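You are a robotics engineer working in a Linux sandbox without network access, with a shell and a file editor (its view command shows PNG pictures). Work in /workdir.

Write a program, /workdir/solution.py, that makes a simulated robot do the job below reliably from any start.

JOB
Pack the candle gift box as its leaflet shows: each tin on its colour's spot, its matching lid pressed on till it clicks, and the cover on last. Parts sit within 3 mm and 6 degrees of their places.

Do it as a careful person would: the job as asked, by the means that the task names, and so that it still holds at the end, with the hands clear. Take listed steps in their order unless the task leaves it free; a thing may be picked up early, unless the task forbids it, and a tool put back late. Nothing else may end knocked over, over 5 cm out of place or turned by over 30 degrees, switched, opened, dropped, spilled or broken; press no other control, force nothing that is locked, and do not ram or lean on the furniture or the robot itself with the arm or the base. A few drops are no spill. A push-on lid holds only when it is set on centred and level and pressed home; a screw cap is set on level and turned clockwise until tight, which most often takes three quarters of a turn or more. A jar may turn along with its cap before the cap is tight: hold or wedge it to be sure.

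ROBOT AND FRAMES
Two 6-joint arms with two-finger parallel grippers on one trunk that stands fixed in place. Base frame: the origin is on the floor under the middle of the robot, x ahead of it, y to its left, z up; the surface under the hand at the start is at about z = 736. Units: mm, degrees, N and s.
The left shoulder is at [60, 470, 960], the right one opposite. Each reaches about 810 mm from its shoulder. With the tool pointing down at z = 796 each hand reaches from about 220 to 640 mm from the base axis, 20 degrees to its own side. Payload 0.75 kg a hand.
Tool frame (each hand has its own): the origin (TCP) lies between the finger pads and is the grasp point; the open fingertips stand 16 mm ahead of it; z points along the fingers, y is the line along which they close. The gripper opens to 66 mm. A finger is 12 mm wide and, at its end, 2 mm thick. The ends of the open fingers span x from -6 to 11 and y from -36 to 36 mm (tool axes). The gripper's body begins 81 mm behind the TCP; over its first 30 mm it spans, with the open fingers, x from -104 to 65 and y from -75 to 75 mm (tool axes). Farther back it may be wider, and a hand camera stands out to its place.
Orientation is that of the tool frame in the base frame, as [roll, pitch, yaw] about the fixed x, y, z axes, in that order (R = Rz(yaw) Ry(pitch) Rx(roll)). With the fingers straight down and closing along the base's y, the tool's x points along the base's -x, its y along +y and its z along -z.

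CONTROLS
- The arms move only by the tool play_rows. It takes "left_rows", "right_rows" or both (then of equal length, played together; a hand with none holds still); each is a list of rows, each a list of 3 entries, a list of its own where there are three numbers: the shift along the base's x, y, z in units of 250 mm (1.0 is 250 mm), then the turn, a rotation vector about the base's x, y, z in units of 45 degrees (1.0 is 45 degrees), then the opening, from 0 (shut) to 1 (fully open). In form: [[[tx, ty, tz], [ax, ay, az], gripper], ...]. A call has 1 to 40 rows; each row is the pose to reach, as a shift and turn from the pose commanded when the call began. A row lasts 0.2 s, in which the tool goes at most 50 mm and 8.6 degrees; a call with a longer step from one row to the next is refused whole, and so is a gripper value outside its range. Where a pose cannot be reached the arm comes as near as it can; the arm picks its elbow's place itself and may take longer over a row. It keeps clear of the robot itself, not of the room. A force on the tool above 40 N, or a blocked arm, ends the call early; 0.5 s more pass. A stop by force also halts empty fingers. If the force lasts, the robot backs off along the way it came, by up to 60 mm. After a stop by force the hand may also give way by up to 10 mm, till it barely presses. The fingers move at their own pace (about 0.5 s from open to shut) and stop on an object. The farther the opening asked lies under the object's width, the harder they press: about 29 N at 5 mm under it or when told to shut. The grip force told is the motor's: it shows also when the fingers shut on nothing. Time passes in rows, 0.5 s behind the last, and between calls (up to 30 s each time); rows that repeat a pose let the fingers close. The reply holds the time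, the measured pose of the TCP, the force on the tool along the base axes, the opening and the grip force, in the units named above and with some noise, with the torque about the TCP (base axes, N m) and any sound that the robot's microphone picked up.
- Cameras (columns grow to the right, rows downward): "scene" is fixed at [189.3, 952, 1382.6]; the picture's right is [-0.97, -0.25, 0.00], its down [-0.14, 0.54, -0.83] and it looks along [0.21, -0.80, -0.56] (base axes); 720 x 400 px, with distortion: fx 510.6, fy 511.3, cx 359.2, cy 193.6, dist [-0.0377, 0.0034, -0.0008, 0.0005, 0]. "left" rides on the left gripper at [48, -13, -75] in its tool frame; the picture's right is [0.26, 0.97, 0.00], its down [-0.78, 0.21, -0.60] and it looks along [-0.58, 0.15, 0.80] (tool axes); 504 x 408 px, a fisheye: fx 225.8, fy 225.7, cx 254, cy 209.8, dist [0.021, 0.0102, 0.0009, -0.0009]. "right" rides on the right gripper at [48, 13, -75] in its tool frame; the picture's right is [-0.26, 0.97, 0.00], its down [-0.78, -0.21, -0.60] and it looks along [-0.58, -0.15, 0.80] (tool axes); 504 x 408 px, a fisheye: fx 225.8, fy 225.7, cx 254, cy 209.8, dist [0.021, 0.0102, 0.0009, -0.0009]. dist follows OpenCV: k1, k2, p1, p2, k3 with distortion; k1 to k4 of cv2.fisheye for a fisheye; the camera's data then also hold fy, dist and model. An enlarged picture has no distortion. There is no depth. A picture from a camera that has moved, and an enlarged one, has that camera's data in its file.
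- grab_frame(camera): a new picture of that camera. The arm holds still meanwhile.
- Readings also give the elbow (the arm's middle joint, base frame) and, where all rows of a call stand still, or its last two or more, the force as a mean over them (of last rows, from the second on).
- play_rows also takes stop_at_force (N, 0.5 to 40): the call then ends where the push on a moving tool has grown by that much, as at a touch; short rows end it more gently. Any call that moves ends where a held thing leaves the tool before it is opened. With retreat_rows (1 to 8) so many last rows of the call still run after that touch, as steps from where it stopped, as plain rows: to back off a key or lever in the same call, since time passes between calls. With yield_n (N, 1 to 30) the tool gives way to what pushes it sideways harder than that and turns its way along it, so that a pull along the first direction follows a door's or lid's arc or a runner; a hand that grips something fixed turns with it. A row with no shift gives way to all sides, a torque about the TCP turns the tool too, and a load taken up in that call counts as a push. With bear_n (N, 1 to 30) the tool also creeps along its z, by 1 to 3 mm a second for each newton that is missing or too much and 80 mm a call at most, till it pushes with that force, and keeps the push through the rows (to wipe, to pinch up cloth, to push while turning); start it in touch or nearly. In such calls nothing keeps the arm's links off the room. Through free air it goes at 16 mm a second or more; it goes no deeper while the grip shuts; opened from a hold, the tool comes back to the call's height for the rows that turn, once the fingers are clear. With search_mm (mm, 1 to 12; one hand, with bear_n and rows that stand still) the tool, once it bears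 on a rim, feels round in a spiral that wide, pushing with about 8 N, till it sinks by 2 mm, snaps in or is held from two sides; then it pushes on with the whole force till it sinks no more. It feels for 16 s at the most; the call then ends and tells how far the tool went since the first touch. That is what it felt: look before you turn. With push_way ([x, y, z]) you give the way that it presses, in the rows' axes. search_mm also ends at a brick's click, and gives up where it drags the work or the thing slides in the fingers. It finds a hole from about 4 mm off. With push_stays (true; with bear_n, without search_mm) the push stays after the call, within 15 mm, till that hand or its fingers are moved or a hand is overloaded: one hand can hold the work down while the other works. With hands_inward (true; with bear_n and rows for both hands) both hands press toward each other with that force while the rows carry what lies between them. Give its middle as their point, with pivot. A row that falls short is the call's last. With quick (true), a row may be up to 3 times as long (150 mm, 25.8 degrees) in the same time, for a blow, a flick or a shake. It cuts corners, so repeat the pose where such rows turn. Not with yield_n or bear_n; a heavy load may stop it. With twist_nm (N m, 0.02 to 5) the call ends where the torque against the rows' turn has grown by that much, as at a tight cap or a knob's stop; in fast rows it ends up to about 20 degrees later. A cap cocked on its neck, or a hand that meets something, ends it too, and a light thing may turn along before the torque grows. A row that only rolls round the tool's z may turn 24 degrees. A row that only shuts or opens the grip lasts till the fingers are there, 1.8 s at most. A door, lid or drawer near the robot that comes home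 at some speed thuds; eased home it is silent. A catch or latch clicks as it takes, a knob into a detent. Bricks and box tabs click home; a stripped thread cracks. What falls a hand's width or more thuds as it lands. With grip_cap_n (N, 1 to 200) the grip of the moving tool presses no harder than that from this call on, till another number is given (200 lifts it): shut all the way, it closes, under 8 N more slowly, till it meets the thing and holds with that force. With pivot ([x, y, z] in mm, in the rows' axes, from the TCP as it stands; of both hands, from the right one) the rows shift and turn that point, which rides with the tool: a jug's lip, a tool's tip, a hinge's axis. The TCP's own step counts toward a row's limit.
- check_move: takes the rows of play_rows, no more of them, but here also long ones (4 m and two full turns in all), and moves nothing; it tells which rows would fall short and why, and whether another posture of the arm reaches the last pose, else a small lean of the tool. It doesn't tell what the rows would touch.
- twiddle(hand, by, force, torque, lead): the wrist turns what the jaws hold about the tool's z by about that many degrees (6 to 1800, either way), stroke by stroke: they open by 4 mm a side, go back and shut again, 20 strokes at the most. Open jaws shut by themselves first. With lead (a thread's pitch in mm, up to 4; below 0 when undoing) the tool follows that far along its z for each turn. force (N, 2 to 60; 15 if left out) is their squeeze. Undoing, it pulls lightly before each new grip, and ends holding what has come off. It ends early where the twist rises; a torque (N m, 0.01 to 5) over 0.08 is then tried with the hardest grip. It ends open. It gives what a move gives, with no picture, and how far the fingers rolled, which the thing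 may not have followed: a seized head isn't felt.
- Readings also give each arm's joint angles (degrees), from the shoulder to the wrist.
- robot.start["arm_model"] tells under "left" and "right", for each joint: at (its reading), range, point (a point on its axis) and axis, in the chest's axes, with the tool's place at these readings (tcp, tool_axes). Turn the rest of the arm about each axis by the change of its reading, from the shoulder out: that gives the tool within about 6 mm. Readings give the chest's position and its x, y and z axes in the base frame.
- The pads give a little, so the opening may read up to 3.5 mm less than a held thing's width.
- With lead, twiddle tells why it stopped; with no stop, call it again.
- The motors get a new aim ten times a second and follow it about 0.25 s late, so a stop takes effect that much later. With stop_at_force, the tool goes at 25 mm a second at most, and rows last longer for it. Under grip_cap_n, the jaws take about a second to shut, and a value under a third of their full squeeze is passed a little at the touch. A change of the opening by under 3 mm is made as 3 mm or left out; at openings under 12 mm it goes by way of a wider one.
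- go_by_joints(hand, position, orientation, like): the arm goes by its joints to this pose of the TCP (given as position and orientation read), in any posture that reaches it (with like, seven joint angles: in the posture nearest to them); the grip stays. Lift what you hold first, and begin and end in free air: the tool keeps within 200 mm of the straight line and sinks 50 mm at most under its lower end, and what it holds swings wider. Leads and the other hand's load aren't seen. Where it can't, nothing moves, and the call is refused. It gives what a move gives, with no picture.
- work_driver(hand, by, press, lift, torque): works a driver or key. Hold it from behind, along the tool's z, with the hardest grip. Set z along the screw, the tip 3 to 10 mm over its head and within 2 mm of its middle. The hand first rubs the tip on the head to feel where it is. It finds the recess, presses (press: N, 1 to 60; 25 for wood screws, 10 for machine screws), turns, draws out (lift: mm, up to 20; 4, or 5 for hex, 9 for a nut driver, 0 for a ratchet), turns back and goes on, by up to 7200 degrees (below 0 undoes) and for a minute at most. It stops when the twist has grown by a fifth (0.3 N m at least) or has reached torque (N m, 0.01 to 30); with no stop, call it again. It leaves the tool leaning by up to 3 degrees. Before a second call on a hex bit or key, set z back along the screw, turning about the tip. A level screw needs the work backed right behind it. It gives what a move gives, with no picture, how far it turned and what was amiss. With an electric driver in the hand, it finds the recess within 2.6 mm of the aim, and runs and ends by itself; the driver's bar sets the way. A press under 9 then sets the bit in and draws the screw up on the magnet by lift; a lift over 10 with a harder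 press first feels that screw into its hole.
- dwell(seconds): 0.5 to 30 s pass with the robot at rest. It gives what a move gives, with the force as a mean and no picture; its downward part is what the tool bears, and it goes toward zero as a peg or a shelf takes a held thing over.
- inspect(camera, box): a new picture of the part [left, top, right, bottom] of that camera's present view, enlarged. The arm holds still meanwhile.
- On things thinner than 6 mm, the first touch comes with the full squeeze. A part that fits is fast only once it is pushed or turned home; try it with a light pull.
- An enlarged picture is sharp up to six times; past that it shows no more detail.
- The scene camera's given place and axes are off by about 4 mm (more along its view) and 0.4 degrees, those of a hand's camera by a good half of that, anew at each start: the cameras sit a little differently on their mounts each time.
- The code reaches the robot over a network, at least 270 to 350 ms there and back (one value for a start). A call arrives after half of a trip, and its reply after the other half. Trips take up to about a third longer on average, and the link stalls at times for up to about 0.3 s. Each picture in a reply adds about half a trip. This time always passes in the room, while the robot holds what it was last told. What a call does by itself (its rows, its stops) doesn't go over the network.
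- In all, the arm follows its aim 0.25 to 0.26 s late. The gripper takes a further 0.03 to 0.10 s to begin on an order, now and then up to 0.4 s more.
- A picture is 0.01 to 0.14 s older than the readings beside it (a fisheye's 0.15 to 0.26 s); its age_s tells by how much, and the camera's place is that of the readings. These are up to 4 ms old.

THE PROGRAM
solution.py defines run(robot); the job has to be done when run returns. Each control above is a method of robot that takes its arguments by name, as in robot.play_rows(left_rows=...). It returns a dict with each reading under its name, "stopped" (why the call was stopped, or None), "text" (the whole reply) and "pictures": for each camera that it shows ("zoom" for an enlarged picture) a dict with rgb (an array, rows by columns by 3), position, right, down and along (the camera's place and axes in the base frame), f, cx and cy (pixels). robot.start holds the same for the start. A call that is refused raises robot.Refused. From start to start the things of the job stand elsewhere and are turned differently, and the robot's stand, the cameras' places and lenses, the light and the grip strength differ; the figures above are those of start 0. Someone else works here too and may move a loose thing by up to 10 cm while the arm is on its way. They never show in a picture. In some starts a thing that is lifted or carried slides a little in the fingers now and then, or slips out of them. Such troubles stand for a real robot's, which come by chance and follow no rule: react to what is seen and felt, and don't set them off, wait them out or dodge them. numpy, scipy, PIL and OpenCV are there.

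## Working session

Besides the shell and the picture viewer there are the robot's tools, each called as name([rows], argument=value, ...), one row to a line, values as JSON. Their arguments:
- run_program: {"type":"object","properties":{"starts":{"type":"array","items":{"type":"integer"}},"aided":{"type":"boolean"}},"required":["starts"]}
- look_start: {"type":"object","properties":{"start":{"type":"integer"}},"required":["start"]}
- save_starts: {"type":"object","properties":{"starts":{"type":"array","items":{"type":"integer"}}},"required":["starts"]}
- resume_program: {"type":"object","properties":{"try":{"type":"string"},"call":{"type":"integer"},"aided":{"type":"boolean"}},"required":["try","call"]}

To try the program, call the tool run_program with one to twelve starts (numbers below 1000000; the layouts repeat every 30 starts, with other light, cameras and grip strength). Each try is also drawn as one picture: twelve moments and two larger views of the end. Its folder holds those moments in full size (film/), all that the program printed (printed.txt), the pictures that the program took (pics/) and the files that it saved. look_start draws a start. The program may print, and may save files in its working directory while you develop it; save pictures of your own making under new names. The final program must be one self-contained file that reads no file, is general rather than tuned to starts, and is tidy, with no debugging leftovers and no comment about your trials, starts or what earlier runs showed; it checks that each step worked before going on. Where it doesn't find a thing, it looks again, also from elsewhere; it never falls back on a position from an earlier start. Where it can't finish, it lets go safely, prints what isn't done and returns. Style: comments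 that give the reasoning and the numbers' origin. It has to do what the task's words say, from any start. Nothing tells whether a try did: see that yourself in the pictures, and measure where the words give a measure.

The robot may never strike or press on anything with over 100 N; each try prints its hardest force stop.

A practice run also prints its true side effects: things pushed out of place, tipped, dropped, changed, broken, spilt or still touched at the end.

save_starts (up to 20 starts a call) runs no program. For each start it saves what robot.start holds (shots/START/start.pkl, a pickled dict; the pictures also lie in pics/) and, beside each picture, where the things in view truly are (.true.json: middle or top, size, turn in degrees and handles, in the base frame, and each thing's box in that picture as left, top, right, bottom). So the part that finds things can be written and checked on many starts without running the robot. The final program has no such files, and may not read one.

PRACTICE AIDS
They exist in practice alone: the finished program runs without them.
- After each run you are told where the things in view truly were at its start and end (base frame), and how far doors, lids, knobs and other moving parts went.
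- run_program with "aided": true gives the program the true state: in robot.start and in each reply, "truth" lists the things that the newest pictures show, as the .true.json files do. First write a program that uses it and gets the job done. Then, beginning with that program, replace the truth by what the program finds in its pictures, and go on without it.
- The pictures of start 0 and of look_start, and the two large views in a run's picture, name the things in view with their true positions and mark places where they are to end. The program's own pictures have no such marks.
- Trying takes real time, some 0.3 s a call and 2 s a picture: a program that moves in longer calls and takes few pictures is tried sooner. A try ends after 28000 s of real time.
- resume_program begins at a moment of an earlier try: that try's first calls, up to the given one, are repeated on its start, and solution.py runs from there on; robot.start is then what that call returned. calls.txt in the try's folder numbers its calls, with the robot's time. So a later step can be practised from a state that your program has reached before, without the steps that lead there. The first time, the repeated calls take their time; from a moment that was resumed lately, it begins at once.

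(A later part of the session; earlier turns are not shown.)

```bash
cd /workdir && cat src/00_head.py src/10_geom.py src/20_solids.py src/30_things.py
```

```text
"""Pack the candle gift box."""
import itertools
from typing import NamedTuple

import cv2
import numpy as np
from numpy import degrees, radians
from numpy.linalg import inv, norm
from scipy.linalg import block_diag, eigvalsh
from scipy.spatial import ConvexHull
from scipy.spatial.transform import Rotation

HANDS = ("left", "right")
UP = np.array([0.0, 0.0, 1.0])


# ---------------------------------------------------------------- poses
# A pose is a 4 x 4 matrix in mm; a twist is [shift in mm, rotation vector].

def rot(vector):
    return cv2.Rodrigues(np.asarray(vector, float))[0]


def rotvec(matrix):
    return Rotation.from_matrix(matrix).as_rotvec()


def pose(position=(0, 0, 0), matrix=None):
    T = np.eye(4)
    T[:3, 3] = position
    if matrix is not None:
        T[:3, :3] = matrix
    return T


def flat(x, y, z=0.0, yaw=0.0):
    """A level pose; yaw in degrees."""
    return pose((x, y, z), rot(UP * radians(yaw)))


def yaw_of(T):
    return degrees(np.arctan2(T[1, 0], T[0, 0]))


def tilt_of(T):
    return degrees(np.arccos(np.clip(T[2, 2], -1, 1)))


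def wrap(angle, period=360):
    return (angle + period / 2) % period - period / 2


def apply(T, points):
    return np.asarray(points, float) @ T[:3, :3].T + T[:3, 3]


def raised(T, height):
    return pose(UP * height) @ T


def twist_to(A, B):
    """The twist, in base axes, that takes pose A to pose B."""
    return np.r_[B[:3, 3] - A[:3, 3], rotvec(B[:3, :3] @ A[:3, :3].T)]


def twisted(T, twist):
    return pose(T[:3, 3] + twist[:3], rot(twist[3:]) @ T[:3, :3])


def unit(v):
    return v / (norm(v, axis=-1, keepdims=True) + 1e-12)


def squared_up(matrix):
    """The rotation nearest to a matrix that was given with few digits."""
    u, _, v = np.linalg.svd(matrix)
    return u @ v


# ---------------------------------------------------------------- pictures

class Picture:
    """A hand camera's picture, fisheye or enlarged."""

    def __init__(self, arm, data):
        self.arm = arm
        self.postures = {}      # the joint angles of both arms at the time
        self.rgb = np.asarray(data["rgb"], np.float32)
        self.focal = np.array([data["f"], data.get("fy", data["f"])], float)
        self.centre = np.array([data["cx"], data["cy"]], float)
        self.k = data["dist"] if data.get("model") == "fisheye" else None
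        axes = np.c_[data["right"], data["down"], data["along"]]
        self.read = pose(data["position"], squared_up(axes))

    def _stretch(self, angle):
        a, k = angle * angle, self.k
        return 1 + a * (k[0] + a * (k[1] + a * (k[2] + a * k[3])))

    def project(self, points):
        """Pixels of points given in the camera's frame."""
        side = norm(points[..., :2], axis=-1) + 1e-9
        # Beyond 1.45 rad nothing is in view, and the lens formula folds back.
        angle = np.minimum(np.arctan2(side, points[..., 2]), 1.45)
        radius = np.tan(angle) if self.k is None else angle * self._stretch(angle)
        return self.centre + self.focal * points[..., :2] * (radius / side)[..., None]

    def rays(self, pixels):
        xy = (pixels - self.centre) / self.focal
        radius = norm(xy, axis=-1, keepdims=True) + 1e-9
        angle = np.arctan(radius)
        if self.k is not None:
            for _ in range(6):
                angle = np.minimum(radius / self._stretch(angle), 1.6)
        return np.concatenate([xy * np.sin(angle) / radius, np.cos(angle)], -1)

    def shows(self, pixels):
        """Whether pixels lie in the frame and in the fisheye's lit circle."""
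        size = np.array(self.rgb.shape[1::-1])
        inside = ((pixels > 2) & (pixels < size - 3)).all(-1)
        if self.k is not None:
            inside &= norm(pixels - size / 2, axis=-1) < size[0] / 2 - 10
        return inside

    def colours(self, pixels):
        """Colours at a two-dimensional array of pixels."""
        return cv2.remap(self.rgb, pixels.astype(np.float32), None, cv2.INTER_LINEAR,
                         borderMode=cv2.BORDER_REPLICATE)


# ---------------------------------------------------------------- solids
# Things are modelled from convex solids, so that both their edges and the
# colours on either side of an edge can be foretold for any view.

# Colours of faces that look upward, read from the hand cameras' pictures. The
# fourth number tells how far the brightness can be trusted: bare metal mirrors.
PAINT = {
    "orange": (235, 125, 45, 1), "blue": (55, 105, 195, 1), "green": (65, 155, 80, 1),
    "yellow": (228, 188, 50, 1), "pink": (228, 140, 178, 1), "purple": (125, 72, 178, 1),
    "table": (135, 138, 142, 1), "teal": (44, 82, 82, 1), "cream": (215, 208, 190, 1),
    "card": (178, 146, 100, 1), "wood": (178, 122, 72, 1), "gold": (205, 172, 72, 1),
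    "brown": (140, 86, 76, 1), "paper": (215, 207, 188, 1), "metal": (215, 218, 222, 0.3),
    "finger": (48, 46, 45, 1), "groove": (95, 62, 36, 1), "sheet": (250, 248, 244, 1),
    "shade": (42, 44, 42, 1), "blind": (0, 0, 0, 0),
}
EDGE_STEP = 2.5  # mm between the points tried along an edge


class Hull:
    """The convex hull of some corners."""

    def __init__(self, corners, paint):
        self.corners, self.name, self.paint = np.asarray(corners, float), paint, PAINT[paint]
        hull = ConvexHull(self.corners)
        self.planes = np.unique(hull.equations.round(6), axis=0)
        pairs = {tuple(sorted(set(hull.simplices[i]) & set(hull.simplices[j])))
                 for i, near in enumerate(hull.neighbors) for j in near
                 if hull.equations[i, :3] @ hull.equations[j, :3] < 0.97}
        points, ways = [], []
        for a, b in self.corners[sorted(pairs)]:
            n = max(1, int(norm(b - a) / EDGE_STEP + 0.37))
            points.append(a + (b - a) * ((np.arange(n) + 0.5) / n)[:, None])
            ways.append(np.tile(unit(b - a), (n, 1)))
        self.points, self.ways = np.vstack(points), np.vstack(ways)

    def edges(self, eye):
        return self.points, self.ways

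    def distance(self, points):
        """How far outside the points are at the least."""
        return (points @ self.planes[:, :3].T + self.planes[:, 3]).max(1)

    def hit(self, eye, rays):
        """Distance along each ray (inf for a miss) and the normal there."""
        slope = rays @ self.planes[:, :3].T
        slope[slope == 0] = 1e-12
        t = -(self.planes[:, :3] @ eye + self.planes[:, 3]) / slope
        entries = np.where(slope < 0, t, -np.inf)
        enter, leave = entries.max(1), np.where(slope > 0, t, np.inf).min(1)
        return (np.where((enter < leave) & (enter > 0), enter, np.inf),
                self.planes[entries.argmax(1), :3])


def block(xs, ys, zs, paint):
    return Hull(list(itertools.product(xs, ys, zs)), paint)


class Drum:
    """An upright cylinder."""

    def __init__(self, radius, zs, paint, at=(0, 0)):
        self.radius, self.zs, self.at = radius, zs, np.r_[at, 0.0]
        self.name, self.paint = paint, PAINT[paint]
        a = np.linspace(0, 2 * np.pi, 56, endpoint=False)
        ring = np.c_[np.cos(a), np.sin(a), 0 * a]
        self.corners = np.vstack([self.at + radius * ring + UP * z for z in zs])
        self.ways = np.tile(np.cross(UP, ring), (2, 1))

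    def edges(self, eye):
        """The two rims, and the two lines where the side turns out of view."""
        x, y, _ = eye - self.at
        half = np.arccos(min(1.0, self.radius / (np.hypot(x, y) + 1e-9)))
        heights = np.linspace(*self.zs, 6)[1:-1]
        sides = [self.at + (self.radius * np.cos(a), self.radius * np.sin(a), z)
                 for a in np.arctan2(y, x) + np.array([-half, half]) for z in heights]
        return np.vstack([self.corners, sides]), np.vstack([self.ways, [UP] * len(sides)])

    def distance(self, points):
        z = points[:, 2]
        return np.maximum(norm(points[:, :2] - self.at[:2], axis=1) - self.radius,
                          np.maximum(self.zs[0] - z, z - self.zs[1]))

    def hit(self, eye, rays):
        o = eye - self.at
        a = rays[:, 0] ** 2 + rays[:, 1] ** 2 + 1e-12
        b = rays[:, :2] @ o[:2]
        square = b * b - a * (o[:2] @ o[:2] - self.radius ** 2)
        root = np.sqrt(np.maximum(square, 0))
        low, high = ((z - o[2]) / (rays[:, 2] + 1e-12) for z in self.zs)
        wall, cap = (-b - root) / a, np.minimum(low, high)
        enter, leave = np.maximum(wall, cap), np.minimum((root - b) / a, np.maximum(low, high))
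        normal = np.where((cap > wall)[:, None], -np.sign(rays[:, 2:]) * UP,
                          (o + rays * wall[:, None]) * (1, 1, 0) / self.radius)
        return np.where((square > 0) & (enter < leave) & (enter > 0), enter, np.inf), normal


# ---------------------------------------------------------------- the kit
# Sizes were measured by fitting these models to close pictures of the parts.
# Each thing's frame lies in the middle of its foot, x along its length, z up.

TABLE_Z = 738.0  # the given 736 mm, give or take the stand; refined by the cameras

# The box: x points to the matchbox pocket. Its walls are 3 mm thick.
BOX_HALF, BOX_RIM, BOX_FLOOR = (105.8, 62.2), 32.6, 3.2
WELL_X, WELL_Y, POCKET_X = (-103.0, 75.9), 59.3, (78.9, 103.0)
WELL_MIDDLE, PITCH, SPOT_RADIUS = -13.5, 60.5, 16.8
# The colours in the leaflet's order, and where their spots are printed.
COLOURS = ("orange", "blue", "green", "yellow", "pink", "purple")
SPOTS = {colour: (WELL_MIDDLE + PITCH * (1 - i % 3), PITCH * (i // 3 - 0.5))
         for i, colour in enumerate(COLOURS)}
CROSSINGS = (WELL_MIDDLE + PITCH / 2, WELL_MIDDLE - PITCH / 2)

LONG_HALF, SHORT_HALF, DIVIDER_HEIGHT = 88.5, 58.4, 27.9
RACK_SLOTS, RACK_FLOOR = (36.0, 0.0, -36.0), 5.0
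TIN_RADIUS, TIN_SHOULDER, TIN_TOP, NECK_RADIUS = 26.0, 31.0, 41.6, 24.0
LID_RADIUS, LID_HEIGHT, LID_SEAT = 26.3, 13.9, 29.7
MATCHBOX_HALF, MATCHBOX_HEIGHT = (54.9, 9.8), 42.0
COVER_HALF, COVER_TOP, BOW_TOP, COVER_SEAT = (110.6, 67.0), 34.8, 57.0, 15.2
SHEET_HALF, SHEET_LENGTH, SHEET_LEAN = 211.0, 300.0, radians(30.5)


def both(half):
    return -half, half


def box_solids():
    (x, y), walls = BOX_HALF, (0, BOX_RIM)
    solids = [block(both(x), (s * WELL_Y, s * y), walls, "teal") for s in (-1, 1)]
    solids += [block(xs, both(WELL_Y), walls, "teal")
               for xs in ((-x, WELL_X[0]), (WELL_X[1], POCKET_X[0]), (POCKET_X[1], x))]
    solids += [block(WELL_X, both(WELL_Y), (0, BOX_FLOOR), "cream"),
               block(POCKET_X, both(WELL_Y), (0, BOX_FLOOR), "teal")]
    solids += [Drum(SPOT_RADIUS, (2, BOX_FLOOR + 0.02), c, SPOTS[c]) for c in COLOURS]
    # Pairs of ribs, 3.8 mm apart and bevelled at the top, guide the dividers' ends.
    for s in (-1, 1):
        rib = [(s * 1.9, BOX_FLOOR), (s * 4.9, BOX_FLOOR), (s * 4.9, 30.1), (s * 1.9, 28.5)]
        for wall, inward in zip(WELL_X, (4.1, -4.1)):
            solids.append(Hull([(wall + d, u, z) for d in (0, inward) for u, z in rib], "teal"))
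        for at, side in itertools.product(CROSSINGS, (-1, 1)):
            solids.append(Hull([(at + u, side * (WELL_Y - d), z)
                                for d in (0, 4.1) for u, z in rib], "teal"))
    return solids


def shade_solid(x, y, half_x, half_y):
    """The dark round a packed part, where no edge of the box shows any more."""
    solid = block((x - half_x, x + half_x), (y - half_y, y + half_y), (0, 22), "shade")
    solid.points, solid.ways = solid.points[:0], solid.ways[:0]
    return solid


def divider_solids(half, notches, web):
    """A 3 mm card; at each notch only the web's heights are left."""
    ends = [-half] + [at + d for at in notches for d in both(2.0)] + [half]
    solids = [block(ends[i:i + 2], both(1.4), (0, DIVIDER_HEIGHT), "card")
              for i in range(0, len(ends), 2)]
    return solids + [block((at - 2, at + 2), both(1.4), web, "card") for at in notches]


def rack_solids():
    grooves = [block(both(half + 3), (y - 2.8, y + 2.8), (11, 12.22), "groove")
               for half, y in zip((LONG_HALF, SHORT_HALF, SHORT_HALF), RACK_SLOTS)]
    return [block(both(100), both(48), (0, 12.2), "wood")] + grooves


def tin_solids(colour):
    """Body, neck, label and wax."""
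    return [Drum(TIN_RADIUS - 0.05, (0, TIN_SHOULDER), "metal"),
            Drum(NECK_RADIUS, (TIN_SHOULDER, TIN_TOP - 0.5), "metal"),
            Drum(TIN_RADIUS, (4.2, 26.2), colour),
            Drum(21.8, (TIN_TOP - 0.1, TIN_TOP), colour)]


def lid_solids(colour, z=0.0):
    return [Drum(LID_RADIUS, (z, z + LID_HEIGHT), colour)]


def matchbox_solids():
    xs, ys, top = both(MATCHBOX_HALF[0]), both(MATCHBOX_HALF[1]), MATCHBOX_HEIGHT
    return [block(xs, ys, (0, top - 0.05), "paper"), block(xs, ys, (top - 0.05, top), "brown")]


def cover_solids():
    """Shell, two ribbons, and the bow, whose folds are not modelled."""
    (x, y), ribbon = COVER_HALF, both(9.2)
    return [block(both(x), both(y), (0, COVER_TOP), "teal"),
            block(both(x + 0.1), ribbon, (0, COVER_TOP + 0.1), "gold"),
            block(ribbon, both(y + 0.1), (0, COVER_TOP + 0.1), "gold"),
            block(both(31), both(10.5), (COVER_TOP, BOW_TOP + 1), "blind")]


def on_sheet(x, up, proud=0.0):
    """A point of the leaflet, which leans back from its foot."""
    s, c = np.sin(SHEET_LEAN), np.cos(SHEET_LEAN)
    return x, up * s - proud * c, up * c + proud * s


def leaflet_solids():
    """The sheet and its boldest drawing, the shut box from above."""
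    def patch(xs, ups, proud, paint):
        return Hull([on_sheet(*p) for p in itertools.product(xs, ups, (-2, proud))], paint)
    return [patch(both(SHEET_HALF), (0, SHEET_LENGTH), 0, "sheet"),
            patch((46, 160), (10.4, 79.3), 0.05, "teal"),
            patch((46, 160), (40.1, 49.6), 0.1, "gold"),
            patch((98.3, 107.7), (10.4, 79.3), 0.1, "gold")]


def finger_solids(side):
    """A finger, y counted outward from its pad: the exact tip, and the rest roughly."""
    tip = [(x, y, 15.7) for x in (-0.3, 9.6) for y in (0, 1.8)]
    tip += [(18, 0, -25), (18.1, 18.3, -25), (-14.1, 3.6, -25), (-14.1, 18.3, -25)]
    rest = [(x, y, z) for z, xs, ys in ((-14, (-13, 16.5), (-0.3, 14)), (-40, (-36, 27), (-0.5, 23)),
                                        (-54, (-36, 27), (-1, 23)), (-82, (-26, 20), (-1, 24)))
            for x in xs for y in ys]
    mirror = np.array([1, side, 1])
    knuckle = list(itertools.product((-10, 24), (15, 35), (-60, -38)))
    return [Hull(tip * mirror, "finger"), Hull(rest * mirror, "blind"), Hull(knuckle * mirror, "blind")]


# The gripper's rail, its motor, and the bracket that stands out at its back (tool axes).
PALM = (((-26, 22), (-76, 76), (-108, -81)), ((-30, 25), (-28, 28), (-215, -108)),
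        ((-106, -30), (-24, 24), (-160, -100)))

# Ranges of hue (degrees), saturation and value by which a paint is searched for.
HUES = {
    "orange": (10, 36, 0.5, 1, 0.4, 1), "yellow": (39, 64, 0.42, 1, 0.4, 1),
    "green": (100, 152, 0.28, 1, 0.25, 1), "blue": (200, 234, 0.48, 1, 0.25, 1),
    "purple": (250, 293, 0.28, 1, 0.2, 1), "pink": (297, 356, 0.15, 0.65, 0.45, 1),
    "teal": (150, 206, 0.22, 1, 0.08, 0.6), "gold": (36, 64, 0.35, 1, 0.35, 1),
    "wood": (16, 43, 0.33, 0.8, 0.25, 1), "brown": (-14, 22, 0.24, 0.62, 0.25, 0.85),
    "white": (0, 360, 0, 0.26, 0.5, 1), "card": (22, 48, 0.25, 0.62, 0.25, 1),
}


def grid(xs, ys, z):
    return np.array([(x, y, z) for x in xs for y in ys], float)


def ring(radius, z, n=10):
    a = np.linspace(0, 2 * np.pi, n, endpoint=False)
    return np.c_[radius * np.cos(a), radius * np.sin(a), np.full(n, z)]


def outline(x, y, z):
    return np.vstack([grid(np.linspace(-x, x, 7)[1:-1], both(y), z),
                      grid(both(x), np.linspace(-y, y, 5)[1:-1], z)])


def probes(body):
    """How a thing is recognised: groups of (paint, 1 if there or -1 if not, points)."""
    kind, colour = body.kind, body.colour
    if colour:
        top, radius = body.high[2], body.solids[-1].radius
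        return [(colour, 1, ring(radius - 5, top)), (colour, 1, ring(9, top, 5)),
                (colour, -1, ring(radius + 5, top, 14))]
    if kind == "box":
        spots = [(c, 1, ring(9, top, 4) + (*SPOTS[c], 0)) for c, top in body.tops.items()]
        return 2 * [("teal", 1, outline(104, 61, BOX_RIM - 6))] + spots
    if kind == "cover":
        return [("teal", 1, grid((-100, -60, -20, 20, 60, 100), (-58, -22, 22, 58), COVER_TOP)),
                ("gold", 1, grid((-100, -75, -50, 50, 75, 100), both(4), COVER_TOP)),
                ("gold", 1, grid(both(4), (-58, -40, -25, 25, 40, 58), COVER_TOP))]
    if kind == "rack":
        return [("wood", 1, outline(94, 42, 12)), ("wood", -1, outline(107, 55, 12)),
                ("wood", 1, grid((-60, 0, 60), both(18), 12))]
    if kind == "matchbox":
        return [("brown", 1, grid(np.linspace(-49, 49, 7), both(4), MATCHBOX_HEIGHT))] * 2 + [
            ("brown", -1, outline(61, 16, MATCHBOX_HEIGHT))]
    return [("teal", 1, np.array([on_sheet(x, u) for x in (54, 88, 118, 152) for u in (22, 68)])),
            ("gold", 1, np.array([on_sheet(x, 45) for x in (56, 80, 126, 150)]
                                 + [on_sheet(103, u) for u in (22, 68)])),
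            ("white", 1, np.array([on_sheet(x, u) for x in (20, 36, 170, 186) for u in (22, 68)]))]
```

```bash
cd /workdir && cat src/40_world.py src/50_arm.py
```

```text
# ---------------------------------------------------------------- the estimate

def spread(x, y, z, rx, ry, rz):
    """Standard deviations of a pose, in mm and degrees."""
    return np.r_[x, y, z, radians([rx, ry, rz])]


class Body:
    """A rigid thing whose pose, in its parent's frame, is being estimated."""

    def __init__(self, name, solids, parent, local):
        self.name, self.parent, self.local = name, parent, local
        self.known = True
        self.worth = 40             # edge points
        self.play = np.zeros(6)     # how it may shift on its parent, unnoticed
        self.astray = False         # not where it was last seen, and not yet found again
        self.shape(solids)

    def shape(self, solids):
        self.solids = solids
        if solids:
            self.corners = np.vstack([s.corners for s in solids])
            self.low, self.high = self.corners.min(0), self.corners.max(0)
            self.middle = (self.low + self.high) / 2
            self.bounds = block(*zip(self.low, self.high), "blind")

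    @property
    def pose(self):
        return self.local if self.parent is None else self.parent.pose @ self.local

    def lineage(self):
        return [self] + (self.parent.lineage() if self.parent else [])

    def sensitivity(self, points, pulls):
        """How far points move along pulls (both in base axes) for each unknown."""
        T = self.pose
        return np.c_[pulls @ T[:3, :3], np.cross(points - T[:3, 3], pulls) @ T[:3, :3]]

    def correct(self, change):
        self.local = self.local @ pose(change[:3], rot(change[3:]))


PROFILE_STEP = 0.8                                  # px
PROFILE = (np.arange(10) - 4.5) * PROFILE_STEP      # across an edge
WINDOW = np.exp(-0.5 * (PROFILE / 2.4) ** 2)
WINDOW /= WINDOW.sum()
BLUR = np.exp(-0.5 * ((PROFILE[:, None] - PROFILE) / 0.85) ** 2)
BLUR /= BLUR.sum(1, keepdims=True)
# Brightness and two colour differences. Colour weighs more: shadows keep it.
FEATURES = np.array([[1 / 3, 1 / 3, 1 / 3], [1.1, -1.1, 0], [0.55, 0.55, -1.1]], np.float32).T
# What the model of an arm leaves unexplained in any one picture, from trial fits.
SLOP = spread(0.35, 0.35, 0.35, 0.07, 0.07, 0.07)


def share_found(found, pulls):
    """The share of a body's edge points that were found.

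    A long thing that has moved lengthwise still has its long edges in place, so the
    share may be little more than that of the edges across its worst direction.
    """
    ways, few = unit(pulls[:, :2]), 3 * np.eye(2)
    worst = eigvalsh(ways[found].T @ ways[found] + found.mean() * few, ways.T @ ways + few)[0]
    return min(found.mean(), 1.35 * worst)


class World:
    """One Kalman filter over the arms' errors and the poses of all things."""

    def __init__(self):
        self.cov = np.zeros((0, 0))
        self.nodes = []
        self.shifted = 0.0      # the sum of all corrections
        self.slop = SLOP
        self.table = self.add("table", [], None, flat(0, 0, TABLE_Z), spread(0, 0, 9, 0, 0, 0))

    def enrol(self, node, deviations):
        n = len(self.cov)
        self.cov = np.pad(self.cov, (0, len(deviations)))
        node.index = np.arange(n, len(self.cov))
        self.loosen(node, deviations)
        self.nodes.append(node)
        return node

    def add(self, name, solids, parent, local, deviations):
        return self.enrol(Body(name, solids, parent, local), deviations)

    def loosen(self, node, deviations):
        self.cov[node.index, node.index] += np.square(deviations)

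    def put(self, body, parent, deviations, local=None):
        """Start a body's estimate afresh, under a new parent."""
        body.local = inv(parent.pose) @ body.pose if local is None else local
        body.parent, body.known, body.astray, body.play = parent, True, False, deviations
        self.cov[body.index, :] = self.cov[:, body.index] = 0
        self.loosen(body, deviations)

    def snapshot(self):
        return self.cov.copy(), [dict(vars(node)) for node in self.nodes]

    def restore(self, snapshot):
        self.cov = snapshot[0].copy()
        for node, fields in zip(self.nodes, snapshot[1]):
            vars(node).update(fields)

    def bodies(self):
        return [n for n in self.nodes if n.solids and all(each.known for each in n.lineage())]

    def cast(self, eye, rays, bodies=None):
        """Distance and paint of what each ray meets first."""
        depth = (self.table.local[2, 3] - eye[2]) / np.minimum(rays[:, 2], -1e-3)
        paint = np.tile(np.array(PAINT["table"], float), (len(rays), 1))
        for body in self.bodies() if bodies is None else bodies:
            T = body.pose
            origin, ways = apply(inv(T), eye), rays @ T[:3, :3]
            near = np.flatnonzero(body.bounds.hit(origin, ways)[0] < depth)
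            if not len(near):
                continue
            ways = ways[near]
            for solid in body.solids:
                t, normal = solid.hit(origin, ways)
                first = t < depth[near]
                met = near[first]
                depth[met], paint[met] = t[first], solid.paint
                # Upright faces are about 0.65 times as bright as level ones.
                paint[met, :3] *= (0.65 + 0.35 * np.maximum(normal[first] @ T[2, :3], 0))[:, None]
        return depth, paint

    def foretell(self, picture, camera):
        """The edge points that should show, each with the colours across it."""
        eye, to_camera = camera[:3, 3], inv(camera)
        bodies = self.bodies()
        points, ways, owner = [], [], []
        for i, body in enumerate(bodies):
            T = body.pose
            origin = apply(inv(T), eye)
            for solid in body.solids:
                p, w = solid.edges(origin)
                points.append(apply(T, p))
                ways.append(w @ T[:3, :3].T)
                owner.append(np.full(len(p), i))
        points, ways, owner = np.vstack(points), np.vstack(ways), np.concatenate(owner)
        pixels = picture.project(apply(to_camera, points))
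        keep = np.flatnonzero(picture.shows(pixels))
        distance = norm(points[keep] - eye, axis=1)
        keep = keep[self.cast(eye, unit(points[keep] - eye))[0] > distance - 0.4]
        along = picture.project(apply(to_camera, points[keep] + 0.1 * ways[keep])) - pixels[keep]
        across = unit(along)[:, ::-1] * (1, -1)
        # One point for each 4 px square and direction is all that a picture can tell apart.
        sector = np.arctan2(across[:, 1], across[:, 0]) % np.pi // (np.pi / 3)
        cell = np.c_[pixels[keep] // 4, sector] @ (1, 1000, 1000000)
        order = np.random.default_rng(0).permutation(len(keep))
        once = order[np.unique(cell[order], return_index=True)[1]]
        keep, across = keep[once], across[once]
        line = pixels[keep, None] + across[:, None] * PROFILE[:, None]
        paint = self.cast(eye, picture.rays(line).reshape(-1, 3) @ camera[:3, :3].T)[1]
        paint = paint.reshape(len(keep), len(PROFILE), 4)
        trust = paint[..., 3].min(1)
        gain = np.c_[trust, np.ones((len(keep), 2))][:, None]
        look = paint[..., :3] @ FEATURES
        look /= (look[..., 0] @ WINDOW + 15)[:, None, None]
        half = len(PROFILE) // 2
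        good = (trust > 0) & (norm(((look[:, half] - look[:, half - 1]) * gain[:, 0]), axis=1) > 0.2)
        keep = keep[good]
        return dict(number=keep, points=points[keep], pixels=pixels[keep], across=across[good],
                    look=BLUR @ look[good], gain=gain[good],
                    owners={b: owner[keep] == i for i, b in enumerate(bodies)
                            if (owner[keep] == i).any()})

    @staticmethod
    def match(picture, edges, reach):
        """For each edge point, its four best matches within reach: offsets (px), scores."""
        steps, width = int(reach / PROFILE_STEP) + 1, len(PROFILE)
        places = (np.arange(2 * steps + width) - steps - (width - 1) / 2) * PROFILE_STEP
        across = edges["across"][:, None]
        line = edges["pixels"][:, None] + across * places[:, None]
        along = across[..., ::-1] * (1, -1)
        seen = sum(picture.colours(line + along * s) for s in (-1, 0, 1)) / 3 @ FEATURES
        band = np.zeros((2 * steps + 1, len(places)), np.float32)
        for i in range(len(band)):
            band[i, i:i + width] = WINDOW
        mean = band @ seen
        level = mean[..., 0] + 15
        power = (np.maximum(band @ seen ** 2 - mean ** 2, 0) * edges["gain"] ** 2).sum(2) / level ** 2
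        tint = WINDOW @ edges["look"]
        shape = (edges["look"] - tint[:, None]) * edges["gain"]
        size = np.sqrt((shape ** 2).sum(2) @ WINDOW)[:, None]
        kernel = (shape * edges["gain"] * WINDOW[:, None]).astype(np.float32)
        product = sum(seen[:, i:i + len(band)] @ kernel[:, i, :, None] for i in range(width))[..., 0]
        likeness = np.maximum(product, 0) / level / size / np.sqrt(power + (0.22 * size) ** 2)
        off_colour = norm(mean[..., 1:] / level[..., None] - tint[:, None, 1:], axis=2)
        allowed = 0.16 + 0.3 * norm(tint[:, 1:], axis=1, keepdims=True)
        score = likeness ** 4 * np.exp(-0.5 * (off_colour / allowed) ** 2)
        score *= picture.shows(line[:, width // 2:width // 2 + len(band)])
        # The edge lies where the plain correlation peaks; a parabola gives the fraction.
        a, b, c = product[:, :-2], product[:, 1:-1], product[:, 2:]
        score = score[:, 1:-1] * ((b > a) & (b >= c))
        offset = np.arange(1 - steps, steps) + np.clip(
            0.5 * (c - a) / np.maximum(2 * b - a - c, 1e-9), -0.5, 0.5)
        best = np.argsort(-score, 1)[:, :4]
        return (np.take_along_axis(offset, best, 1) * PROFILE_STEP,
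                np.take_along_axis(score, best, 1))

    def jacobian(self, picture, lens, edges):
        """Pixels that each edge point moves across its edge, for each unknown."""
        camera, points = lens.pose, edges["points"]
        local = apply(inv(camera), points)
        pulls = np.stack([((picture.project(local + 0.01 * e) - edges["pixels"])
                           * edges["across"]).sum(1) / 0.01 for e in np.eye(3)], 1)
        pulls = edges["pulls"] = pulls @ camera[:3, :3].T
        J = np.zeros((len(points), len(self.cov)))
        for body, own in edges["owners"].items():
            for node in body.lineage():
                J[np.ix_(own, node.index)] += node.sensitivity(points[own], pulls[own])
        for node in lens.lineage():
            J[:, node.index] -= node.sensitivity(points, pulls)
        return J

    def shift(self, change):
        self.shifted = self.shifted + change
        for node in self.nodes:
            node.correct(change[node.index])

    def linearise(self, picture, slop, root, widest):
        """A picture's edges, their matches, and how the whitened unknowns move them."""
        arm = picture.arm
        for each, q in picture.postures.items():
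            each.q = q
        arm.tool.local = twisted(np.eye(4), slop * self.slop)
        edges = self.foretell(picture, arm.lens.pose)
        J = self.jacobian(picture, arm.lens, edges)
        edges["J"] = np.c_[J @ root, J[:, arm.tool.index] * self.slop]
        # An edge may miss by 0.8 px, and by the 0.4 mm that the models may be wrong.
        edges["slack"] = 0.8 + 0.4 * picture.focal[0] / norm(edges["points"] - arm.lens.pose[:3, 3], axis=1)
        edges["widths"] = np.clip(1.2 * norm(edges["J"], axis=1), 1.0, widest)
        edges["offsets"], edges["scores"] = self.match(picture, edges, 2 * edges["widths"].max() + 2)
        # Points of one body share their errors, so a body counts for so many at most.
        edges["share"] = np.ones(len(J))
        for body, own in edges["owners"].items():
            edges["share"][own] = min(1.0, body.worth / own.sum())
        return edges

    def observe(self, pictures, rounds=(14, 4, 2, 2), start=None):
        """Fit the estimate to pictures, matching edges within so many px in each round.

        start is how far the unknowns already are from the mean that goes with the
        covariance. Gives (points foretold, share found) for each body in the last picture.
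        """
        values, vectors = np.linalg.eigh(self.cov)
        root = (vectors * np.sqrt(np.maximum(values, 0)))[:, values > 1e-11]
        n = root.shape[1]
        state = np.zeros(n + 6 * len(pictures))
        if start is not None:
            state[:n] = np.linalg.pinv(root) @ start
        for widest in rounds:
            views = [self.linearise(picture, slop, root, widest)
                     for picture, slop in zip(pictures, state[n:].reshape(-1, 6))]
            J = np.c_[np.vstack([v["J"][:, :n] for v in views]), block_diag(*(v["J"][:, n:] for v in views))]
            offsets, scores, widths, share, slack = (np.concatenate([v[key] for v in views])
                                                     for key in ("offsets", "scores", "widths", "share", "slack"))
            step = np.zeros_like(state)
            # Matches are weighed by their nearness, ever more narrowly.
            while widths.max() > 0.4:
                miss = offsets - (J @ step)[:, None]
                vote = scores * np.exp(-0.5 * (miss / np.maximum(widths, 0.6 * slack)[:, None]) ** 2)
                total = vote.sum(1) + 1e-12
                weight = share * total / (total + 0.25) / np.maximum(0.42 * slack, 0.6 * widths) ** 2
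                information = np.eye(len(state)) + J.T @ (J * weight[:, None])
                step = np.linalg.solve(information,
                                       J.T @ (weight * (vote * offsets).sum(1) / total) - state)
                widths = widths * 0.8
            state += step
            self.shift(root @ step[:n])
            if np.abs(J @ step).max() < 2.5:
                break
        pictures[-1].arm.tool.local = twisted(np.eye(4), state[-6:] * self.slop)
        self.cov = root @ inv(information)[:n, :n] @ root.T
        miss = offsets - (J @ step)[:, None]
        found = ((np.abs(miss) < slack[:, None]) & (scores > 0.2)).any(1)[-len(views[-1]["J"]):]
        self.last = (views[-1], offsets[-len(found):], scores[-len(found):], miss[-len(found):], found)  # DEV
        return {b: (int(own.sum()), share_found(found[own], views[-1]["pulls"][own]))
                for b, own in views[-1]["owners"].items()}
# ---------------------------------------------------------------- the arms

class Trouble(Exception):
    """A step did not go as planned."""


JOINTS = [0, 1, 3, 4, 5, 6]     # the third of the seven readings belongs to no joint
WRIST_LENGTH = 200.0            # wrist to TCP, from the arm model
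REACH = (180.0, 598.0)          # shoulder to wrist; the arm is straight at 606 mm
FULL_GAP = 66.0
TOUCH = 7.0                     # N upward; friction alone shows as 3 N
STRAIGHT_DOWN = np.diag([-1.0, 1.0, -1.0])
# A joint stops short of its aim by its friction, and hangs below it by its load
# (for a lever of 500 mm). Both were measured by swinging the joints to and fro.
FRICTION = radians([0.18, 0.68, 0.38, 0.12, 0.10, 0.22])
SAG = radians([0.0, 1.15, 0.7, 3.0, 1.5, 0.0])
# N mm a radian, from how far the joints gave way under a push of 35 N.
STIFFNESS = np.array([240, 240, 240, 60, 70, 60]) * 1000.0
# The cameras' places in the tool frame, as the task gives them.
LENS_PLACE = {"left": (48, -13, -75), "right": (48, 13, -75)}


def tool_axes(yaw, lean):
    """Fingers down, camera facing yaw, the wrist leaning back from there (degrees).

    The fingers always close along a level line, so upright things stay upright.
    """
    return rot(UP * radians(yaw)) @ rot((0, -radians(lean), 0)) @ STRAIGHT_DOWN


def heading(T):
    """The yaw of tool_axes for a tool pose."""
    return degrees(np.arctan2(-T[0, 1], T[1, 1]))


def wrist_of(T):
    return T[:3, 3] - WRIST_LENGTH * T[:3, 2]


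class Arm:
    """One arm. Its joints' zero errors and its camera's seat are part of the estimate."""

    solids, known = (), True

    def __init__(self, robot, world, hand):
        self.robot, self.world, self.hand = robot, world, hand
        start, model = robot.start, robot.start["arm_model"][hand]
        chest = np.array(start["chest position"], float)
        self.zero = radians(model["at"])[JOINTS]
        self.limits = radians(model["range"])[JOINTS]
        self.points = np.array(model["point"])[JOINTS] + chest
        self.axes = unit(np.array(model["axis"])[JOINTS])
        self.home = pose(model["tcp"] + chest, squared_up(np.array(model["tool_axes"]).T))
        self.shoulder = self.points[1]
        self.q = self.zero.copy()
        self.read(start)
        self.mount = inv(self.chain(self.q)[0]) @ Picture(self, start["pictures"][hand]).read

        self.parent = world.add("stand", [], None, pose(self.shoulder), spread(2, 2, 1, 0.6, 0.6, 0.3))
        self.offsets = np.zeros(6)
        world.enrol(self, radians([1.2, 0.7, 0.7, 3.5, 2.0, 2.0]))
        # However the joints are off, the fingertips are within some 5 mm of their reading.
        J, own = self.chain(self.q)[1][:3], np.ix_(self.index, self.index)
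        world.cov[own] = inv(inv(world.cov[own]) + J.T @ J / 5 ** 2)
        self.tool = world.add("palm", [block(*b, "blind") for b in PALM], self, np.eye(4), np.zeros(6))
        self.lens = world.add("lens", [], self.tool, pose(LENS_PLACE[hand], self.mount[:3, :3]),
                              spread(1.8, 1.8, 2.2, 0.3, 0.3, 0.3))
        self.fingers = {s: world.add("finger", finger_solids(s), self.tool, np.eye(4), np.zeros(6))
                        for s in (-1, 1)}
        self.set_fingers()

        # Rows count from the commanded pose, which is not told. At the start it points
        # straight down, and the arm hangs below it by its sag.
        aim = self.chain(self.q + self.sag(self.q))[0]
        self.command = pose(aim[:3, 3], tool_axes(heading(aim), 0))
        self.side = np.zeros(6)         # which way each joint last moved, from -1 to 1
        self.trim = np.zeros((2, 6))    # learnt extra aim, after moving down and after up
        self.opening = 1.0
        self.held, self.held_gap, self.held_width = None, 0.0, 0.0
        self.clicks, self.stopped = 0, False

    # -- kinematics

    def chain(self, q):
        """The tool's pose, its Jacobian and the joints' axes for these angles."""
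        T, points, axes = np.eye(4), [], []
        for axis, point, turn in zip(self.axes, self.points, q - self.zero):
            points.append(apply(T, point))
            axes.append(T[:3, :3] @ axis)
            R = rot(axis * turn)
            T = T @ pose(point - R @ point, R)
        T, axes = T @ self.home, np.array(axes)
        return T, np.c_[np.cross(axes, T[:3, 3] - np.array(points)), axes].T

    def solve(self, T, q):
        """Joint angles near q for a pose of the bare chain, or None."""
        q = q.copy()
        for _ in range(40):
            now, J = self.chain(q)
            error = twist_to(now, T)
            if np.abs(error).max() < 1e-5:
                return q
            step = np.linalg.lstsq(J, error, rcond=None)[0]
            q += step * min(1.0, 0.3 / np.abs(step).max())
        return None

    def stand(self):
        return self.parent.pose @ pose(-self.shoulder)

    def true_pose(self, q):
        return self.stand() @ self.chain(q + self.offsets)[0]

    @property
    def pose(self):
        return self.true_pose(self.q)

    def sensitivity(self, points, pulls):
        (T, J), S = self.chain(self.q + self.offsets), self.stand()
        pulls, arms = pulls @ S[:3, :3], apply(inv(S), points) - T[:3, 3]
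        return np.c_[pulls, np.cross(arms, pulls)] @ J

    def correct(self, change):
        self.offsets = self.offsets + change

    def lineage(self):
        return [self, self.parent]

    def stretch(self, T):
        return norm(wrist_of(T) - self.parent.local[:3, 3])

    def angles_for(self, T, near=None, margin=0.0):
        """The readings at which the tool truly has this pose, or None."""
        near = self.zero if near is None else near
        q = self.solve(inv(self.stand()) @ T, near + self.offsets)
        if q is None:
            return None
        q -= self.offsets
        margin = radians(0.3 + margin)
        return q if ((q > self.limits[:, 0] + margin) & (q < self.limits[:, 1] - margin)).all() else None

    def reaches(self, T, margin=0.0):
        """In reach, and clear of the straight wrist, where it would flip (mm, degrees)."""
        if not REACH[0] < self.stretch(T) < REACH[1] - margin:
            return False
        q = self.angles_for(T, margin=0.5 + 0.35 * margin)
        return q is not None and q[4] > radians(8 + 0.4 * margin)

    def sag(self, q):
        """The hand's weight acts about 120 mm behind the TCP."""
        T, J = self.chain(q)
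        return SAG * (J[2] + np.cross(J[3:].T, -120 * T[:3, 2])[:, 2]) / 500

    # -- moving

    def read(self, reply):
        h = self.hand
        T = pose(reply[h + "_position"],
                 Rotation.from_euler("xyz", reply[h + "_orientation"], degrees=True).as_matrix())
        self.q = radians(reply[h + "_joint angles"])[JOINTS]
        self.refine(T)
        self.gap = reply[h + "_finger_gap"]
        self.force = np.array(reply[h + "_ft_force"], float)

    def refine(self, T):
        """Angles are told to 0.1 degrees, a millimetre at the tool; a pose tells them finer."""
        q = self.solve(T, self.q)
        if q is not None:
            self.q = q

    def set_fingers(self):
        for side, finger in self.fingers.items():
            finger.local = pose((0, side * self.gap / 2, 0))

    def aim(self, q):
        """The pose to command so that the joints come to rest at q."""
        up = (1 + self.side) / 2
        extra = self.sag(q) + FRICTION * self.side + (1 - up) * self.trim[0] + up * self.trim[1]
        return self.chain(q + extra)[0]

    def send(self, aims, **options):
        """Play commanded poses, split up as the limits of rows and calls demand."""
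        steps, last = [], self.command
        for aim in aims:
            twist = twist_to(last, aim)
            n = int(max(norm(twist[:3]) / 48, degrees(norm(twist[3:])) / 8.4)) + 1
            steps += [twisted(last, twist * (i + 1) / n) for i in range(n)]
            last = aim
        for first in range(0, len(steps), 40):
            part = steps[first:first + 40]
            twists = [twist_to(self.command, T) for T in part]
            rows = [[(t[:3] / 250).tolist(), (degrees(t[3:]) / 45).tolist(), float(self.opening)]
                    for t in twists]
            try:
                reply = self.robot.play_rows(**{self.hand + "_rows": rows}, **options)
            except self.robot.Refused as refusal:
                raise Trouble(f"a move was refused: {refusal}") from None
            self.read(reply)
            self.set_fingers()
            self.command = part[-1]
            self.clicks += any(sound in str(reply.get("heard")) for sound in ("snap", "click"))
            if reply["stopped"]:
                # The robot now takes the measured pose for the commanded one.
                self.command, self.stopped = self.chain(self.q)[0], True
                raise Trouble(reply["stopped"].split(";")[0])
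            if self.held and not self.holds():
                raise Trouble(f"the {self.held.name} has slipped out")
        return reply

    def holds(self):
        """Fingers that lose a thing close further."""
        return self.gap > max(0.4 * self.held_gap, self.held_gap - 6)

    def back_off(self, height):
        """Rise from a stop into free air, and tell from the joints what is commanded."""
        q = self.q
        self.send([raised(self.command, height * u) for u in (0.25, 0.5, 0.75, 1, 1, 1)])
        self.side = np.clip((self.q - q) / radians(0.3), -1, 1)
        self.command, self.stopped = self.aim(self.q), False

    def follow(self, path, rest=2, learn=0.5):
        """Go through joint angles, aiming past each joint's friction; learn from the miss."""
        aims, last = [], self.q
        for q in path:
            before = self.side
            self.side = np.clip(before + (q - last) / radians(0.08), -1, 1)
            if not aims and np.abs((self.side - before) * FRICTION).max() > radians(0.3):
                aims.append(self.aim(last))     # take up the slack, so that all start together
            aims.append(self.aim(q))
            last = q
        start = self.q
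        self.send(aims + aims[-1:] * rest)
        moved = (np.abs(self.side) == 1) & (np.ptp([start, *path], axis=0) > radians(0.25))
        miss = np.clip(last - self.q, -radians(1), radians(1)) * moved
        # A joint that never stirred lacked aim toward its goal, whichever way it was led last.
        side = np.where(np.abs(self.q - start) < radians(0.04), np.sign(miss), self.side)
        same = np.array([side < 0, side > 0])
        self.trim = np.clip(self.trim + learn * miss * np.where(same, 1, 0.4), -0.08, 0.08)

    def line(self, start, goal, step):
        """Poses from start to goal, easing in and out. The wrist goes straight, so it
        stays in reach; the tool's height changes evenly."""
        turn = heading(goal) - heading(start)
        lean = rotvec(rot(-UP * radians(turn)) @ goal[:3, :3] @ start[:3, :3].T)
        length = max(norm(goal[:3, 3] - start[:3, 3]), 6 * np.hypot(turn, degrees(norm(lean))))
        n = int(1.3 * length / step) + 1
        poses = []
        for u in np.arange(1, n + 1) / n:
            u -= 0.3 * np.sin(2 * np.pi * u) / (2 * np.pi)
            R = rot(UP * radians(turn) * u) @ rot(lean * u) @ start[:3, :3]
            place = (1 - u) * wrist_of(start) + u * wrist_of(goal) + WRIST_LENGTH * R[:, 2]
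            place[2] = (1 - u) * start[2, 3] + u * goal[2, 3]
            poses.append(pose(place, R))
        return poses

    def go(self, *goals, step=40.0, rest=2, learn=0.5):
        """Move the tool through true poses, step mm a row at most."""
        path, q, start = [], self.q, self.pose
        for goal in goals:
            for T in self.line(start, goal, step):
                q = self.angles_for(T, q)
                if q is None:
                    raise Trouble(f"the {self.hand} arm cannot reach {T[:3, 3].round()}")
                path.append(q)
            start = goal
        self.follow(path, rest, learn)

    def settle(self, goal, within, tries=4):
        """Come to rest on a pose in free air, every joint ready to go on downward.

        An approach from the same side repeats within a millimetre, so each one is
        trimmed by the miss of the one before. Tells whether one came near enough.
        """
        q, above = self.angles_for(goal, self.q), self.angles_for(raised(goal, 5), self.q)
        if q is None or above is None:
            raise Trouble(f"the {self.hand} arm cannot reach {goal[:3, 3].round()}")
        down = q - above
        side = np.where(np.abs(down) > radians(0.04), np.sign(down), np.where(self.side < 0, -1, 1))
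        for attempt in range(tries + 1):
            error = twist_to(self.pose, goal)
            note('  settle', attempt, tw(error))  # DEV
            if norm(error[:2]) < within and abs(error[2]) < 1.5 * within and norm(error[3:]) < within / 80:
                return True
            if self.force[2] > TOUCH and error[2] < -2:
                raise Trouble(f"something is in the {self.hand} hand's way")
            if attempt < tries:
                past = np.clip(side * (self.q - q), 0, radians(0.7))
                back = side * (np.maximum(np.abs(down), radians(0.25)) + past)
                self.follow([q - back, q - back, q - back / 2, q], learn=max(0.3, 1 / (attempt + 1.5)))
        return False

    def edge(self, goal, within, tries=6):
        """Creep the last millimetres to a pose where there is no room to take a run-up."""
        for _ in range(tries):
            self.go(goal, learn=0.4)
            error = twist_to(self.pose, goal)
            note('  edge', tw(error), self.force)  # DEV
            if norm(error[:2]) < within and error[2] > -2 * within:
                return

    def grip(self, gap, **options):
        """Set the fingers' gap (mm) with the arm at rest."""
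        self.opening = float(np.clip(gap / FULL_GAP, 0, 1))
        return self.send([self.command] * 3, **options)

    def push(self, point, more):
        """Add a force at a point of the hand that is in touch, without slipping sideways."""
        torque = self.sensitivity(point[None], np.asarray(more, float)[None])[0]
        q = self.solve(self.command, self.q)
        aims = [self.chain(q + torque / STIFFNESS * u)[0] for u in (0.33, 0.67, 1, 1, 1)]
        return self.send(aims)
```

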